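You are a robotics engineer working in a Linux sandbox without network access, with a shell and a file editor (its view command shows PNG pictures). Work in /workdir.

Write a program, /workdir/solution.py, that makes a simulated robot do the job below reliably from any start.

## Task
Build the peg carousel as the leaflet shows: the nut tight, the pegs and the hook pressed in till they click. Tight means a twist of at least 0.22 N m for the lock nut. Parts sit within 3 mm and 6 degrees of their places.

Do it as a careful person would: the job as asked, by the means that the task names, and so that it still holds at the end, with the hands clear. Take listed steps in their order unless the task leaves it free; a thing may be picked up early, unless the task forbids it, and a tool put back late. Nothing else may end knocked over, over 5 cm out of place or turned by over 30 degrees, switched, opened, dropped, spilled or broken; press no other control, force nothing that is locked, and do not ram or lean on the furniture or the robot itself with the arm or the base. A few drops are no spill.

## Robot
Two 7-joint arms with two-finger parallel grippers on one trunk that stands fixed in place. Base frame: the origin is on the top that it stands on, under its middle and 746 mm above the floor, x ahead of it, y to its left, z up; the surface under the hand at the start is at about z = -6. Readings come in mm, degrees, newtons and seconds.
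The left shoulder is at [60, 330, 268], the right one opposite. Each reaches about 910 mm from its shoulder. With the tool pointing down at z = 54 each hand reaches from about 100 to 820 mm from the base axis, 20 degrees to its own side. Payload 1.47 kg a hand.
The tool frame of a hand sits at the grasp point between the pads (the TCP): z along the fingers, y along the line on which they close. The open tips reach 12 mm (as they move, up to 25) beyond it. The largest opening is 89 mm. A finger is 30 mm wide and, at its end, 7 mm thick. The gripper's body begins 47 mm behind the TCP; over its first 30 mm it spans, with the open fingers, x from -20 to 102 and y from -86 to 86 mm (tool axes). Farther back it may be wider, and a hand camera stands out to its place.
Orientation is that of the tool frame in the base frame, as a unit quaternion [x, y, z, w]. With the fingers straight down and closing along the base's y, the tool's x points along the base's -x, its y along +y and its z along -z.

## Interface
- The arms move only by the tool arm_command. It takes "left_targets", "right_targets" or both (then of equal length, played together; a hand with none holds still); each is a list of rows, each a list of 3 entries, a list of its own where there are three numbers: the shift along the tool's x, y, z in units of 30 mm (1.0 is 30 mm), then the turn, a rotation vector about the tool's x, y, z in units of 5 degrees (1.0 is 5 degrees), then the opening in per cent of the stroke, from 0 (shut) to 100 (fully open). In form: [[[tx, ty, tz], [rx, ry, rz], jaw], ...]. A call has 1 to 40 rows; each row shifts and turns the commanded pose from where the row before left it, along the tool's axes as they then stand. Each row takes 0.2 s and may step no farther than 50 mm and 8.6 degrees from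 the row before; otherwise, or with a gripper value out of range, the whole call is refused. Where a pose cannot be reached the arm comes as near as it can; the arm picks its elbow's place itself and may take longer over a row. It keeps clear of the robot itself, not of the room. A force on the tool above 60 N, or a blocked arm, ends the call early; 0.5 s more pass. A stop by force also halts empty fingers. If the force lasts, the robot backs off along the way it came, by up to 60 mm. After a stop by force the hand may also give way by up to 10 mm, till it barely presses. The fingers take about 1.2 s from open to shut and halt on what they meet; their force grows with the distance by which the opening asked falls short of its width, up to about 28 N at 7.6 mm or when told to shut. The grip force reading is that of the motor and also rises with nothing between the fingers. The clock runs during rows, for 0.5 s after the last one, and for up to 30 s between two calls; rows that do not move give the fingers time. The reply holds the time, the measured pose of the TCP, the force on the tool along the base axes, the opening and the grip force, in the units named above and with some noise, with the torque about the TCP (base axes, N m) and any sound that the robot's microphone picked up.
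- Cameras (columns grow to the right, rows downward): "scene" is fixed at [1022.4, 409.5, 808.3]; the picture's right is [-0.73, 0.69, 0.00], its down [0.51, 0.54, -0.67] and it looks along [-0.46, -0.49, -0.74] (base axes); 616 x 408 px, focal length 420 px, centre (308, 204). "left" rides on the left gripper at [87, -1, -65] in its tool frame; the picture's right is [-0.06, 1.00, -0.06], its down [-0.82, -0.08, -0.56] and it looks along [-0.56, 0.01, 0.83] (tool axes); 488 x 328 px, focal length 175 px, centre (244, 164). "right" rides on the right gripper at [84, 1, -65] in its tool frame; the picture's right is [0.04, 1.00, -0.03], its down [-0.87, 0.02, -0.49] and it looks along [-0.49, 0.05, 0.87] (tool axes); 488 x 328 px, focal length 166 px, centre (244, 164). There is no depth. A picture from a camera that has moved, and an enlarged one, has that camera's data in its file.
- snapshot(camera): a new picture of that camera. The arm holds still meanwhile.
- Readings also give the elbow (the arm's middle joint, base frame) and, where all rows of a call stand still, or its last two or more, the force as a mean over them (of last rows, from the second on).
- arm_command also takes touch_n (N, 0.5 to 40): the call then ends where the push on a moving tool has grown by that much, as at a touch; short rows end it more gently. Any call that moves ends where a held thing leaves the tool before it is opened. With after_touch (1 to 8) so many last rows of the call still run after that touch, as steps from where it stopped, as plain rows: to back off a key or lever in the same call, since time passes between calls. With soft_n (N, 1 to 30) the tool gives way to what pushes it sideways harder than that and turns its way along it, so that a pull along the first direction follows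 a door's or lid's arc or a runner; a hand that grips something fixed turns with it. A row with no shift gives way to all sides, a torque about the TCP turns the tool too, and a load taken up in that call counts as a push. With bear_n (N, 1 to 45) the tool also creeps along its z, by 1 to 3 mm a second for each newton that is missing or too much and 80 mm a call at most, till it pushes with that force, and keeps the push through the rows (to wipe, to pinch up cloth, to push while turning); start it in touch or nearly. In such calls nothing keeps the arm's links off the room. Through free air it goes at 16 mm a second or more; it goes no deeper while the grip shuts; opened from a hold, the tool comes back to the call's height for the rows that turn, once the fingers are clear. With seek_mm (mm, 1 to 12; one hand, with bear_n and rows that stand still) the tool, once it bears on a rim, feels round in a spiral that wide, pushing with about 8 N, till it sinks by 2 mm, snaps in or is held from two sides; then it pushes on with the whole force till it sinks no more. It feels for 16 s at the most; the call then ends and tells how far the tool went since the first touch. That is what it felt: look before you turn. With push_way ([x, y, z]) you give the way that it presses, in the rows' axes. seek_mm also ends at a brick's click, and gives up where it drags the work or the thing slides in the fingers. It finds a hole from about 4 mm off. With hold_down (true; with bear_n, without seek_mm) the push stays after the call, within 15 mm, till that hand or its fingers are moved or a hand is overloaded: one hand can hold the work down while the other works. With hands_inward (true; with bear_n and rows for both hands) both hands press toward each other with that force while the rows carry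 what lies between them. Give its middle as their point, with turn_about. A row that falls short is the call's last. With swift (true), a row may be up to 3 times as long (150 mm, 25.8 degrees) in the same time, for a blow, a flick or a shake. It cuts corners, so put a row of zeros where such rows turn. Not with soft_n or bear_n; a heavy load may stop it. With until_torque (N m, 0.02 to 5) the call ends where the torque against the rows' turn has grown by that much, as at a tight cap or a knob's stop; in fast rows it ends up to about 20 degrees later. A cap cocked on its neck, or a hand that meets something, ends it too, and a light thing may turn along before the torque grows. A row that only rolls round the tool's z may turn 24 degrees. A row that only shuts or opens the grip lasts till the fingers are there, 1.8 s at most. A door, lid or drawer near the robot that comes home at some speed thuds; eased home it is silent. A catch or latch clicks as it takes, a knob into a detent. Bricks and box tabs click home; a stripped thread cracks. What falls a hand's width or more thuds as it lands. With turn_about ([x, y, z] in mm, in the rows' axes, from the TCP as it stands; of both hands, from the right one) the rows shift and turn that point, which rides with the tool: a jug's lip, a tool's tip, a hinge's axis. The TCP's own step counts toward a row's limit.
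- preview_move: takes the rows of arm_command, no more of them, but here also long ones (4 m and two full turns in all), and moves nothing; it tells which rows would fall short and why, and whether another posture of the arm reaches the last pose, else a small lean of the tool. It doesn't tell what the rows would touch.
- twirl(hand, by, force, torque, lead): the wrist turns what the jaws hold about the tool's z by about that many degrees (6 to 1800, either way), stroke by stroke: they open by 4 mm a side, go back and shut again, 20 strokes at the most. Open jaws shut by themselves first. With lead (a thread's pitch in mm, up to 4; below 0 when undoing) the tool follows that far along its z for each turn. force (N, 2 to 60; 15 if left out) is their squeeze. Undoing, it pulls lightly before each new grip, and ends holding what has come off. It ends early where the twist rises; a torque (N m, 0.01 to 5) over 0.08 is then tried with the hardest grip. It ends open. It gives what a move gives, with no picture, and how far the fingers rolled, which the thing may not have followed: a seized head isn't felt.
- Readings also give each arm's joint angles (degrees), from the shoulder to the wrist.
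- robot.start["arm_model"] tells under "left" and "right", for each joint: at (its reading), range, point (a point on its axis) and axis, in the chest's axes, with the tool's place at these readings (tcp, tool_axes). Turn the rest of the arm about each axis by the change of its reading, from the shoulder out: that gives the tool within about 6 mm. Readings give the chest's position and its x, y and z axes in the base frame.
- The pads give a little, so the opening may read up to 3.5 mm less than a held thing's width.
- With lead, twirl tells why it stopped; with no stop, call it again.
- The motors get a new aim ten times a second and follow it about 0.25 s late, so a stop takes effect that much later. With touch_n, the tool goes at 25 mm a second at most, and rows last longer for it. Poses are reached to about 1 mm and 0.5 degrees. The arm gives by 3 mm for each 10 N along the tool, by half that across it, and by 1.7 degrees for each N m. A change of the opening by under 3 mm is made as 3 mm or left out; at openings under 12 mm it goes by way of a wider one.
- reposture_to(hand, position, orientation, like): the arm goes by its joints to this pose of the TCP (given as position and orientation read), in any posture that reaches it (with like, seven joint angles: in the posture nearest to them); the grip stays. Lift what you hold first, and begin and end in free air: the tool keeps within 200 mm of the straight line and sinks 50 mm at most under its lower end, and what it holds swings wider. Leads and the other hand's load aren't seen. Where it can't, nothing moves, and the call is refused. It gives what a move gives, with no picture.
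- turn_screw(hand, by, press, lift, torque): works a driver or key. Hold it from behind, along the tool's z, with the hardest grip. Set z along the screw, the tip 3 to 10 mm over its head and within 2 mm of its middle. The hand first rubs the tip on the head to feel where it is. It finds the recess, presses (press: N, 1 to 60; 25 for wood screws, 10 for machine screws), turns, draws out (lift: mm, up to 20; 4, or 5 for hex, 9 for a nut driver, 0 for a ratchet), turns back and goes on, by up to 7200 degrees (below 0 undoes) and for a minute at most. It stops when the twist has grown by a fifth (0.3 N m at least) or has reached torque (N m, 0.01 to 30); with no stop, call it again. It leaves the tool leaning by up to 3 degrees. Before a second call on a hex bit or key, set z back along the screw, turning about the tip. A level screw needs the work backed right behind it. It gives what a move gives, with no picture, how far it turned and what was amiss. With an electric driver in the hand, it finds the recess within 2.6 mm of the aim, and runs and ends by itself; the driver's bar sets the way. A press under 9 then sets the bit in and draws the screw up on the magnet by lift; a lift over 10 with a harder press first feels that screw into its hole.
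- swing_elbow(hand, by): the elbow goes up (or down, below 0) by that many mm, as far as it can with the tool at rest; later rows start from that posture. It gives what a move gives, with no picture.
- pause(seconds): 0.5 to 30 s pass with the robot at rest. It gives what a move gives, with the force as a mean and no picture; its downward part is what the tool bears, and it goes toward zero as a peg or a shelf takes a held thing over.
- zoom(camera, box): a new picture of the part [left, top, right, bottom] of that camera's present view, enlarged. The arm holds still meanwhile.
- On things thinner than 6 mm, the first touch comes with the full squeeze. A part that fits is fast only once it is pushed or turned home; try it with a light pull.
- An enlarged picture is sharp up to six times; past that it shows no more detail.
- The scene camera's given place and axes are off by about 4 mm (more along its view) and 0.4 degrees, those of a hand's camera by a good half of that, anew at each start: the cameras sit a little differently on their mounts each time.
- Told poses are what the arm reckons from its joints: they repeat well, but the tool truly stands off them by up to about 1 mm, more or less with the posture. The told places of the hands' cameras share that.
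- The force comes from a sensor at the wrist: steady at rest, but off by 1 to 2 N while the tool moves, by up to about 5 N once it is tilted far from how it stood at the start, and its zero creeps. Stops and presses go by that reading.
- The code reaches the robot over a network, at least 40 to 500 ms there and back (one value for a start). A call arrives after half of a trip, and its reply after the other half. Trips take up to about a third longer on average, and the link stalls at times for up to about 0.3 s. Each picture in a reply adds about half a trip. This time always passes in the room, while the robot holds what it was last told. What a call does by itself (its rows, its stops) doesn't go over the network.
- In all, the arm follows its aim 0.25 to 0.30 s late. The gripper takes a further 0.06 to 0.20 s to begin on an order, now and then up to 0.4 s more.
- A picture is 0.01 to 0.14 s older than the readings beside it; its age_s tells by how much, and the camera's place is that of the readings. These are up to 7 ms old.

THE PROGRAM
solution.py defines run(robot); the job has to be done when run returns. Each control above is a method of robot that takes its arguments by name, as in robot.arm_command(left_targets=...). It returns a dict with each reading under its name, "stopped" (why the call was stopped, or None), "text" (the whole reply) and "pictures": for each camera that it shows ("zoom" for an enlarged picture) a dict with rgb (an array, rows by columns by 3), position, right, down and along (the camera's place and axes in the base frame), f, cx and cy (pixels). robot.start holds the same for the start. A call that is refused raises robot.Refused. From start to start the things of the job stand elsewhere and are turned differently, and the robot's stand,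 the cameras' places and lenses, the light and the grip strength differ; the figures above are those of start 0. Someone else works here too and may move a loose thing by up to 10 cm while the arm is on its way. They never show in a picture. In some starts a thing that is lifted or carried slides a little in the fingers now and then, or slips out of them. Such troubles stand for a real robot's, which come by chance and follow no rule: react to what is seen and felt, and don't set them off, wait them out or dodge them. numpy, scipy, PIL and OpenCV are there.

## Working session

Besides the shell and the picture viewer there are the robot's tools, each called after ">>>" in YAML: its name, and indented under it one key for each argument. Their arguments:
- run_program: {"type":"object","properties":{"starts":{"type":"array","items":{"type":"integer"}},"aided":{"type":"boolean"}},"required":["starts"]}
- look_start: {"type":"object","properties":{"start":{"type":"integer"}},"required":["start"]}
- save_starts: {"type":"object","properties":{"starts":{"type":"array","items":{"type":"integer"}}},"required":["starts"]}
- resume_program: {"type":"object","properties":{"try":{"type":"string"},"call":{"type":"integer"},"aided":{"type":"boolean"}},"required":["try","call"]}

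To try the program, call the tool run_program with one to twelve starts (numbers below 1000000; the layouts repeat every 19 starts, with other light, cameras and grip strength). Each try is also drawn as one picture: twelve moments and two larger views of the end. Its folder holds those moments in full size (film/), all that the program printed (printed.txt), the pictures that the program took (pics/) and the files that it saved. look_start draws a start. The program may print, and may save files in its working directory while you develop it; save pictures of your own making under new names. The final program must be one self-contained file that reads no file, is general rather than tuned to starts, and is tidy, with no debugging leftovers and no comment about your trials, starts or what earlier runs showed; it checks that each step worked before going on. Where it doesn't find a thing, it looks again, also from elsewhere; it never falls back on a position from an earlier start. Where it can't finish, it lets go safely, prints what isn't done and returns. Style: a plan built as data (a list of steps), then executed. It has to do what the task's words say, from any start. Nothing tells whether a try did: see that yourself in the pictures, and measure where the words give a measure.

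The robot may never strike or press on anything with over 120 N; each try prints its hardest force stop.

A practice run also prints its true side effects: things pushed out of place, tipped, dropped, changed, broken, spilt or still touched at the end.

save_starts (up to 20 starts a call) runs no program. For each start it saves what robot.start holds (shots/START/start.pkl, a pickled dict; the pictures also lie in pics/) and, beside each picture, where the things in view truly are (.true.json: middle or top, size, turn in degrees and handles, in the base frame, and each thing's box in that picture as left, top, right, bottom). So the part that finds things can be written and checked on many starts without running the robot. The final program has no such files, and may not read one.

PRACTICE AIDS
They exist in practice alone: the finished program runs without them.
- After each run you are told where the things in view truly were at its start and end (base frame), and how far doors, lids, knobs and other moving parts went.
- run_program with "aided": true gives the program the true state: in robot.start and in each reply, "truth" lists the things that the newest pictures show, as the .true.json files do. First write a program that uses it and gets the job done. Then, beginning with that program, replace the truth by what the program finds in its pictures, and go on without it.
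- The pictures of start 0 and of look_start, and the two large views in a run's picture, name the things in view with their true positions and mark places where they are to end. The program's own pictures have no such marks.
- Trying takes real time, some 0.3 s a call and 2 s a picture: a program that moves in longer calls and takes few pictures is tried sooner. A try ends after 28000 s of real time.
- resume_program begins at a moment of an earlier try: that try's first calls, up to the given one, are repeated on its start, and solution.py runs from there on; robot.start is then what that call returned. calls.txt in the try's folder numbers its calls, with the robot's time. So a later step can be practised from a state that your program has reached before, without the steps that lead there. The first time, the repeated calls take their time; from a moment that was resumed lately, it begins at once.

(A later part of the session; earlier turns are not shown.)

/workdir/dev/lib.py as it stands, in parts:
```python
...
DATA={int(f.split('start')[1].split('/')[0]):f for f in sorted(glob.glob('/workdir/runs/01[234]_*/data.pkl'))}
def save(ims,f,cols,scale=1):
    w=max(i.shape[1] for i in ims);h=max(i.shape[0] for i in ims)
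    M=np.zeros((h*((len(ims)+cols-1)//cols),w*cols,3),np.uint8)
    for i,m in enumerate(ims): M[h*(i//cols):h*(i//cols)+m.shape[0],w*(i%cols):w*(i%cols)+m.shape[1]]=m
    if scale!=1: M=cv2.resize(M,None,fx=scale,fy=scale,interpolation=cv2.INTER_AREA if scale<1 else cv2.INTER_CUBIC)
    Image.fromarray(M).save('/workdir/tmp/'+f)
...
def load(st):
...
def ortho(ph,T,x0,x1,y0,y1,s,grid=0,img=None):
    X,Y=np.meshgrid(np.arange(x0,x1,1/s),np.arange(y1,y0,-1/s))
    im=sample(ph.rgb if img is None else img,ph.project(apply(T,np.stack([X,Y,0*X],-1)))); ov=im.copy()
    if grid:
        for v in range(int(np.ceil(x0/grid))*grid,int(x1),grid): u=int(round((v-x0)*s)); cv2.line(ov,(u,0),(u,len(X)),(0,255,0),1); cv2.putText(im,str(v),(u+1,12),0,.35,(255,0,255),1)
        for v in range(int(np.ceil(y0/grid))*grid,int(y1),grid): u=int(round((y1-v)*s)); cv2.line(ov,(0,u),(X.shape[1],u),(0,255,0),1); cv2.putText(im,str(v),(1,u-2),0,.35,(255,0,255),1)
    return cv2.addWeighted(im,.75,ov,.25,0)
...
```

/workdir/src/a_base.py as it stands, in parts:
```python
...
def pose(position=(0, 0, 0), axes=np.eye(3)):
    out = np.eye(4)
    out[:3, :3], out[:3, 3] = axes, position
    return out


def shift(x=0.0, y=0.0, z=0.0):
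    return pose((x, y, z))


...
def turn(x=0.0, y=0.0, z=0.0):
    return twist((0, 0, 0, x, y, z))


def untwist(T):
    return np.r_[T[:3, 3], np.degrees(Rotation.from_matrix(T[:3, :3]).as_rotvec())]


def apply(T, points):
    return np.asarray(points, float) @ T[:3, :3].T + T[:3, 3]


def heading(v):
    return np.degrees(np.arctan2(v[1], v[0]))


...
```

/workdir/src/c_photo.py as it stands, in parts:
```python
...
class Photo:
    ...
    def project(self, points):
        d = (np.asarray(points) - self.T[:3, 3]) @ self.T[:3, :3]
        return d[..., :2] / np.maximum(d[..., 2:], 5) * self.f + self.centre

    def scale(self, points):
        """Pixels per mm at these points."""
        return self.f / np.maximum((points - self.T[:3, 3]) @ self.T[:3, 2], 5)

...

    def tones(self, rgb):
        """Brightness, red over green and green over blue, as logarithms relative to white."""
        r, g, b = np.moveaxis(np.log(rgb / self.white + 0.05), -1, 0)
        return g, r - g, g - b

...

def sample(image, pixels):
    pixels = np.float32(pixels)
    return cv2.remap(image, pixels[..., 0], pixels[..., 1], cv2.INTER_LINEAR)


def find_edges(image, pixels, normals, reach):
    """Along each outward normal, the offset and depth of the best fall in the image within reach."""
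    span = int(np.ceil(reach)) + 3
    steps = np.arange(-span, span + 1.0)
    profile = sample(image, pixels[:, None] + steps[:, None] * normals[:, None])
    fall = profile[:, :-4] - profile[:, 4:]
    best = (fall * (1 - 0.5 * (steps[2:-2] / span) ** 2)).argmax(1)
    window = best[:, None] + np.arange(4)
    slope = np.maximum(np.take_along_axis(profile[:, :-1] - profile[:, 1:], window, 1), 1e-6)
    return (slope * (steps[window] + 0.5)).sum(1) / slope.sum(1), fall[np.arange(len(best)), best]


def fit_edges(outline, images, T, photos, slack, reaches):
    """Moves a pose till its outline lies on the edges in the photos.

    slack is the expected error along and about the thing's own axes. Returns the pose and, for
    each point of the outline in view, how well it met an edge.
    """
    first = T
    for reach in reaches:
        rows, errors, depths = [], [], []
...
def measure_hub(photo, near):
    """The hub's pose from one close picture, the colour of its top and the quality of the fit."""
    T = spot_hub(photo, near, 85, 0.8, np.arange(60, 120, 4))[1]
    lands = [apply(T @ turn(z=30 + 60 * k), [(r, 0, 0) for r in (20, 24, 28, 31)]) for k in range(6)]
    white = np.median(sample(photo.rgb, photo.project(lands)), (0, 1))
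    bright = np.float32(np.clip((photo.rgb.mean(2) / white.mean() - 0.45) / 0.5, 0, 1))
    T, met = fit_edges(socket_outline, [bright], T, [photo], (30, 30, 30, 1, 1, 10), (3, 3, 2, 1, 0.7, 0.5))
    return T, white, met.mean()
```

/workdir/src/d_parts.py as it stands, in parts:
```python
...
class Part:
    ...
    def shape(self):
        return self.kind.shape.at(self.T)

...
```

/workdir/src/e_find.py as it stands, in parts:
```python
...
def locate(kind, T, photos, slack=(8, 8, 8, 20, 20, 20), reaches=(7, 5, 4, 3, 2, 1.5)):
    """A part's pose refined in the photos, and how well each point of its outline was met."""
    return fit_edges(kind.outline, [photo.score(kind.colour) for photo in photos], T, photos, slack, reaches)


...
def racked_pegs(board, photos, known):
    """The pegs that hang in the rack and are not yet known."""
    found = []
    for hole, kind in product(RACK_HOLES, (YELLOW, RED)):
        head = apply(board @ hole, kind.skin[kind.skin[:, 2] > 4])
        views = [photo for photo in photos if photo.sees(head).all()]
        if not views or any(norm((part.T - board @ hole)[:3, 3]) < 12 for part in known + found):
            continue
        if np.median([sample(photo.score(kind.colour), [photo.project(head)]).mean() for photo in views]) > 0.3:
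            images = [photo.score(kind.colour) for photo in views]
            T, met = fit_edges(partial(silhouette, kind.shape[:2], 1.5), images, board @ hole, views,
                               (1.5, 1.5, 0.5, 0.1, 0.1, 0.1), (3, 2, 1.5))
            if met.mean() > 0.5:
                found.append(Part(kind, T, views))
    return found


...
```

View /workdir/tmp/a.png

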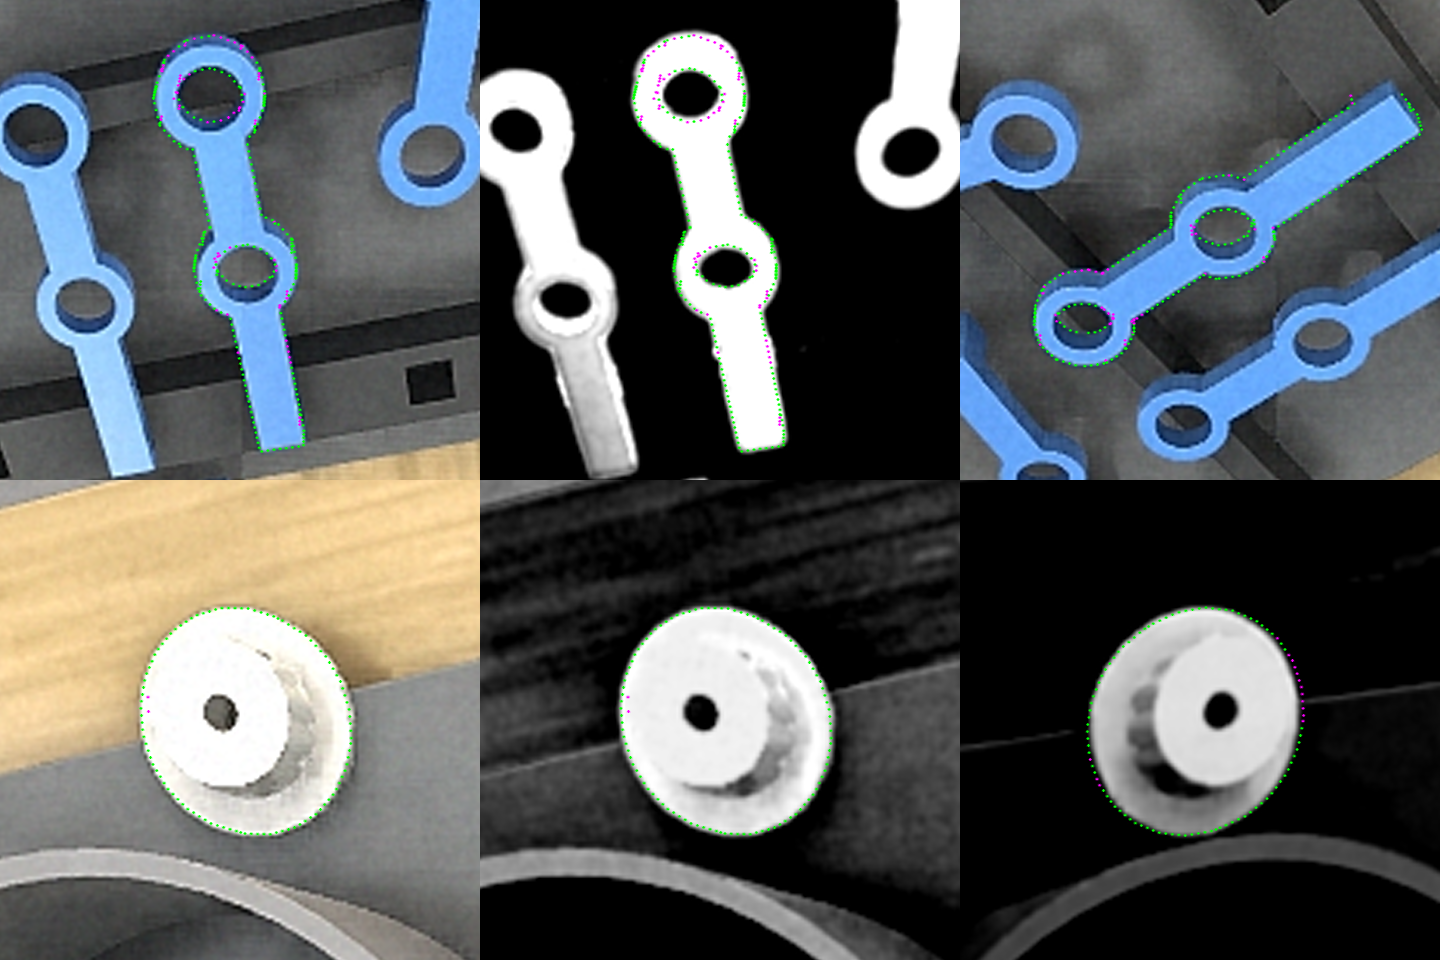

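```bash
cd /workdir && export OMP_NUM_THREADS=1 OPENBLAS_NUM_THREADS=1 && python3 - <<'EOF'
s=open('src/c_photo.py').read()
a=s.index('    def tones'); b=s.index('def sample')
s=s[:a]+'''    def tones(self, rgb, floor=0.05):
        """Brightness, red over green and green over blue, as logarithms relative to white."""
        r, g, b = np.moveaxis(np.log(rgb / self.white + floor), -1, 0)
        return g, r - g, g - b

    def tint(self, colour, floor):
        light, red, yellow = self.tones(cv2.GaussianBlur(np.float32(self.rgb), (0, 0), 0.7), floor)
        if colour == "blue":
            return -red - yellow
        if colour == "red":
            return red - 0.8 * np.maximum(yellow, 0)
        return yellow - np.abs(red) if colour == "yellow" else light - 1.5 * np.abs(red + yellow)

    def layers(self, colour):
        """Per pixel, how surely it has the colour (0 to 1), and a plain measure of it to place edges by."""
        if colour not in self.scores:
            low, span = {"blue": (0.17, 0.4), "red": (0.15, 0.4), "white": (-0.8, 0.8),
                         "yellow": (max(0.08, 1.25 * self.wood), 0.35)}[colour]
            sure = np.clip((self.tint(colour, 0.05) - low) / span, 0, 1)
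            self.scores[colour] = np.float32(np.dstack([sure, self.tint(colour, FLOOR)]))
        return self.scores[colour]

    def score(self, colour):
        return self.layers(colour)[..., 0].copy()


FLOOR = 0.5
'''+s[b:]
a=s.index('def find_edges'); b=s.index('def fit_edges')
s=s[:a]+'''def find_edges(layers, pixels, normals, reach):
    """Along each outward normal, the offset and depth of the best fall in colour within reach."""
    span = int(np.ceil(reach)) + 6
    steps = np.arange(-span, span + 1.0)
    sure, plain = np.moveaxis(sample(layers, pixels[:, None] + steps[:, None] * normals[:, None]), -1, 0)
    fall = sure[:, 3:-6] - sure[:, 8:-1]
    best = (fall * (1 - 0.5 * (steps[4:-5] / span) ** 2)).argmax(1)
    window = best[:, None] + np.arange(8)
    slope = np.take_along_axis(plain[:, :-1] - plain[:, 1:], window, 1)
    slope = np.maximum(slope - 0.35 * slope.max(1, keepdims=True), 1e-6)
    return (slope * (steps[window] + 0.5)).sum(1) / slope.sum(1), fall[np.arange(len(best)), best]


'''+s[b:]
s=s.replace("[bright], T,","[np.dstack([bright, bright])], T,")
open('src/c_photo.py','w').write(s)
s=open('src/e_find.py').read()
s=s.replace("[photo.score(kind.colour) for photo in photos], T","[photo.layers(kind.colour) for photo in photos], T").replace("images = [photo.score(kind.colour) for photo in views]","images = [photo.layers(kind.colour) for photo in views]")
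open('src/e_find.py','w').write(s)
EOF
cat > tmp/c9.py <<'EOF'
import sys; sys.path.insert(0,'/workdir/dev')
import lib
from lib import *
D=[]
for st in sorted(DATA)[2:]:
    B,P,d=load(st)
    for c in {tuple(t['centre']) for t in d['truth'] if 'arm' in t['name'] and t['tilt']==0 and abs(t['yaw']-heading(B[:3,0]))<1}:
        q=apply(inv(B),c)
        if abs(q[0]+246.5)<2: D.append((B,P['right'],B@shift(-296,round((q[1]-21)/42)*42+21,-42)))
for fl in (0.05,.25,.6,3):
    lib.FLOOR=fl; R=[]
    for B,phs,T in D:
        for p in phs: p.scores={}
    for B,phs,T in D:
        im=[p.layers('blue') for p in phs]; r=[]
        for sub in (ARM.shape[3:15],ARM.shape[15:]):
            T2,met=fit_edges(partial(silhouette,sub,1),im,T,phs,(5,5,5,.01,.01,.01),(3,2,1.5,1)); r+=list(untwist(inv(T)@T2)[:3])
        T2,met=locate(ARM,T,phs); r+=list(untwist(inv(T)@T2))+[met.mean()]
        pts,n=ARM.outline(T,phs[1]); off=find_edges(im[1],phs[1].project(pts),n,3)[0]/phs[1].scale(pts); l=apply(inv(T),pts); rr=np.hypot(l[:,0]-48,l[:,1])
        R.append(r+[np.median(off[l[:,0]<-5.9]),off[(l[:,0]>0)&(l[:,0]<30)].mean(),off[rr<9].mean(),off[(rr>12)&(rr<13.5)].mean()])
    print(fl,np.median(R,0),'\n   ',np.std(R,0))
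ims=[]
for st,xy in ((4,(115,-110)),(13,(117,-54))):
    B,P,d=load(st); T,met=locate(NUT,B@shift(*xy,-60),P['left'],(8,8,.1,.1,.1,.1)); print(untwist(inv(B)@T))
    for ph in (P['left'][2],P['cal'][0]):
        a=heading(ph.T[:3,3]-T[:3,3]); ims.append(ortho(ph,pose(T[:3,3])@turn(z=a+90)@turn(x=90),-32,32,-20,40,7,5))
save(ims,'a.png',4)
EOF
python3 tmp/c9.py
```

```text
0.05 [-1.25 -0.34  1.41 -0.48 -0.23  0.69 -0.83 -0.28  1.26 -1.47  0.06 -0.09  0.81  1.2   0.8   1.58  0.48] 
    [0.4  0.5  0.59 0.42 0.53 0.47 0.37 0.59 0.9  2.21 0.45 0.21 0.02 0.47 0.32 0.32 0.25]
0.25 [-1.18 -0.36  1.34 -0.51 -0.21  0.83 -0.77 -0.28  1.2  -1.06  0.03 -0.08  0.84  0.97  0.54  1.28  0.35] 
    [0.39 0.5  0.54 0.42 0.51 0.44 0.37 0.59 0.86 1.65 0.4  0.18 0.02 0.46 0.28 0.28 0.23]
0.6 [-1.2  -0.31  1.31 -0.44 -0.23  0.86 -0.7  -0.27  1.1  -1.01  0.02 -0.04  0.87  0.71  0.3   1.03  0.22] 
    [0.38 0.49 0.51 0.42 0.49 0.43 0.36 0.58 0.87 1.31 0.38 0.15 0.02 0.44 0.25 0.23 0.22]
3 [-1.18 -0.29  1.38 -0.33 -0.26  0.99 -0.64 -0.29  1.38 -1.01  0.1  -0.05  0.88  0.43  0.02  0.68 -0.  ] 
    [0.36 0.49 0.47 0.39 0.49 0.4  0.37 0.6  0.99 1.45 0.44 0.12 0.02 0.44 0.26 0.18 0.21]
[ 118.77 -110.77  -60.      0.     -0.     -0.  ]
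[118.31 -54.49 -59.99  -0.    -0.    -0.  ]
```

View /workdir/tmp/a.png

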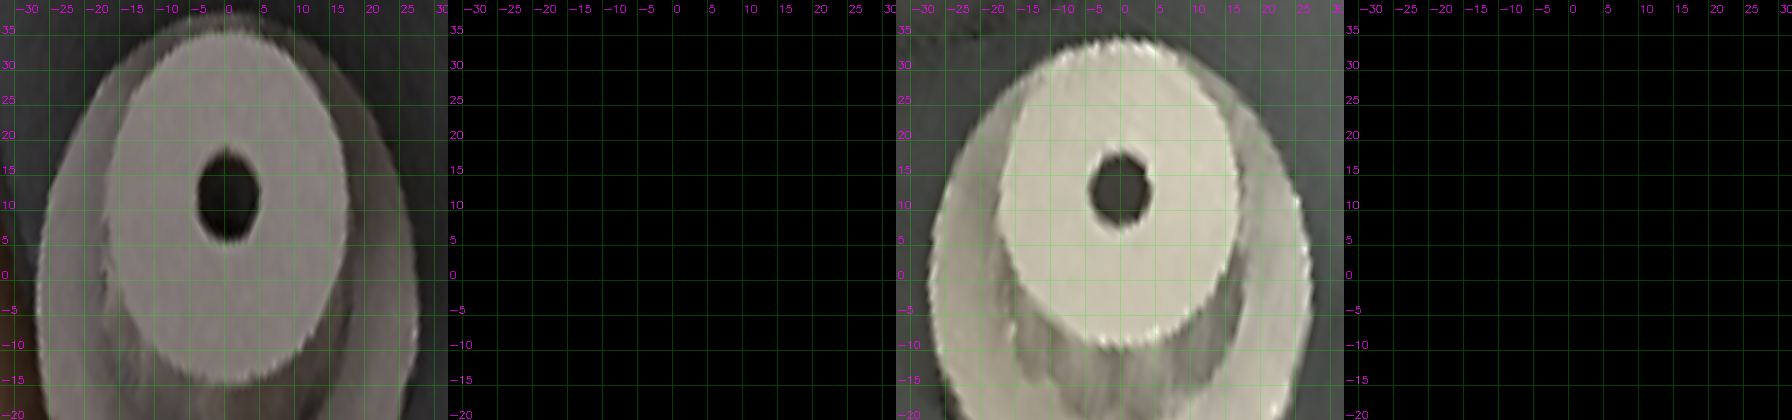

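```bash
cd /workdir && export OMP_NUM_THREADS=1 OPENBLAS_NUM_THREADS=1 && cat > tmp/c10.py <<'EOF'
import sys,json; sys.path.insert(0,'/workdir/dev')
from lib import *
C=pickle.load(open('tmp/cal.pkl','rb')); H={k:v[0][:4] for k,v in C.items()}
H.update({8:(531,-27,72,85),10:(512,25,70,79),15:(496,64,68,105),16:(468,-88,67,85),17:(513,-22,66,88)})
holes=np.array([h[:2,3] for h in RACK_HOLES])
for L in range(19):
  for st in (L,L+19):
    T={tuple(t['centre']):t for c in ('scene','left','right') for t in json.load(open(f'shots/{st}/pics/000_{c}.true.json'))['things'] if 'peg' in t['name']}
    up=np.array([c for c,t in T.items() if t['tilt']<10]); f=lambda x: pose([x[0],x[1],up[0,2]+21])@turn(z=x[2])
    x=np.array(H[L])[[0,1,3]]
    if L not in C: x=least_squares(lambda y:np.r_[norm(apply(inv(f(y)),up)[:,None,:2]-holes,axis=2).min(1),(y-x)*.1],x*1.).x
    print(st,' '.join(('*' if 176<q[0]<320 and -60<q[1]<130 else '')+'(%d,%d)'%tuple(q[:2]) for c,t in T.items() if t['tilt']>=10 for q in [apply(inv(f(x)),c)]),end='   |   ')
  print()
print(list(T.values())[0])
EOF
python3 tmp/c10.py; python3 - <<'EOF'
import sys; sys.path.insert(0,'/workdir/dev')
from lib import *
ims=[]
for st in (6,13,11,2,5,1):
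    B,P,d=load(st); im=ortho(P['left'][2],B@shift(z=-52),140,360,-150,30,2.6,20); ims.append(np.uint8(255*(im/255)**.6))
save(ims,'a.png',3)
EOF
```

```text
0 (274,-142) (282,-72)   |   19 (274,-145) (278,-73)   |   
1 (229,-70) (305,-158) (153,89) (292,146) (288,-86)   |   20 (229,-72) (312,-176) (153,90) (282,180) (289,-86)   |   
2 (207,-90) (316,134) (273,-66) (169,-46)   |   21 (208,-91) (316,133) (273,-66) (169,-48)   |   
3 (200,-142) (301,-64) (206,-83) (250,-62) (152,23)   |   22 (202,-141) (301,-63) (208,-82) (250,-62) (153,23)   |   
4 (233,-125) (242,-74) (196,-105) (154,71)   |   23 (233,-125) (241,-74) (196,-105) (154,71)   |   
5 (293,-68) (232,-70)   |   24 (293,-68) (232,-70)   |   
6 (218,-100) (157,-22) *(249,-30)   |   25 (217,-100) (158,-21) *(249,-30)   |   
7    |   26    |   
8 (234,130) (208,-98) (249,-84)   |   27 (234,130) (209,-98) (250,-84)   |   
9 (165,-82) (214,-69) (208,-139) (283,-70)   |   28 (164,-82) (214,-69) (209,-140) (283,-70)   |   
10 (291,-69) (160,106) (219,-100)   |   29 (291,-69) (160,106) (220,-100)   |   
11 (224,144) (296,-121)   |   30 (215,161) (298,-120)   |   
12 (303,-72) (261,-73) (215,-113) (289,145) (170,134)   |   31 (304,-74) (261,-71) (216,-112) (289,145) (170,134)   |   
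13 (308,-72) (194,-110) (221,-70)   |   32 (308,-72) (194,-110) (221,-70)   |   
14 (158,96) (259,-89) (164,-96)   |   33 (158,96) (259,-89) (164,-96)   |   
15 (207,-108) (170,-79)   |   34 (205,-108) (170,-79)   |   
16 (208,-112) (274,-129) (154,-42)   |   35 (209,-112) (275,-129) (154,-42)   |   
17 (199,-75) (165,125)   |   36 *(246,-39) (200,-75) (164,126)   |   
18 (259,-71) (295,-67) (175,168)   |   37 (260,-71) (295,-68) (177,169)   |   
{'name': 'hanging peg', 'centre': [430.0, 201.0, 50.0], 'size': [20.0, 20.0, 66.0], 'yaw': 24.0, 'tilt': 0, 'foot_top_z': [17.0, 83.0], 'box': [394, 124, 419, 141]}
```

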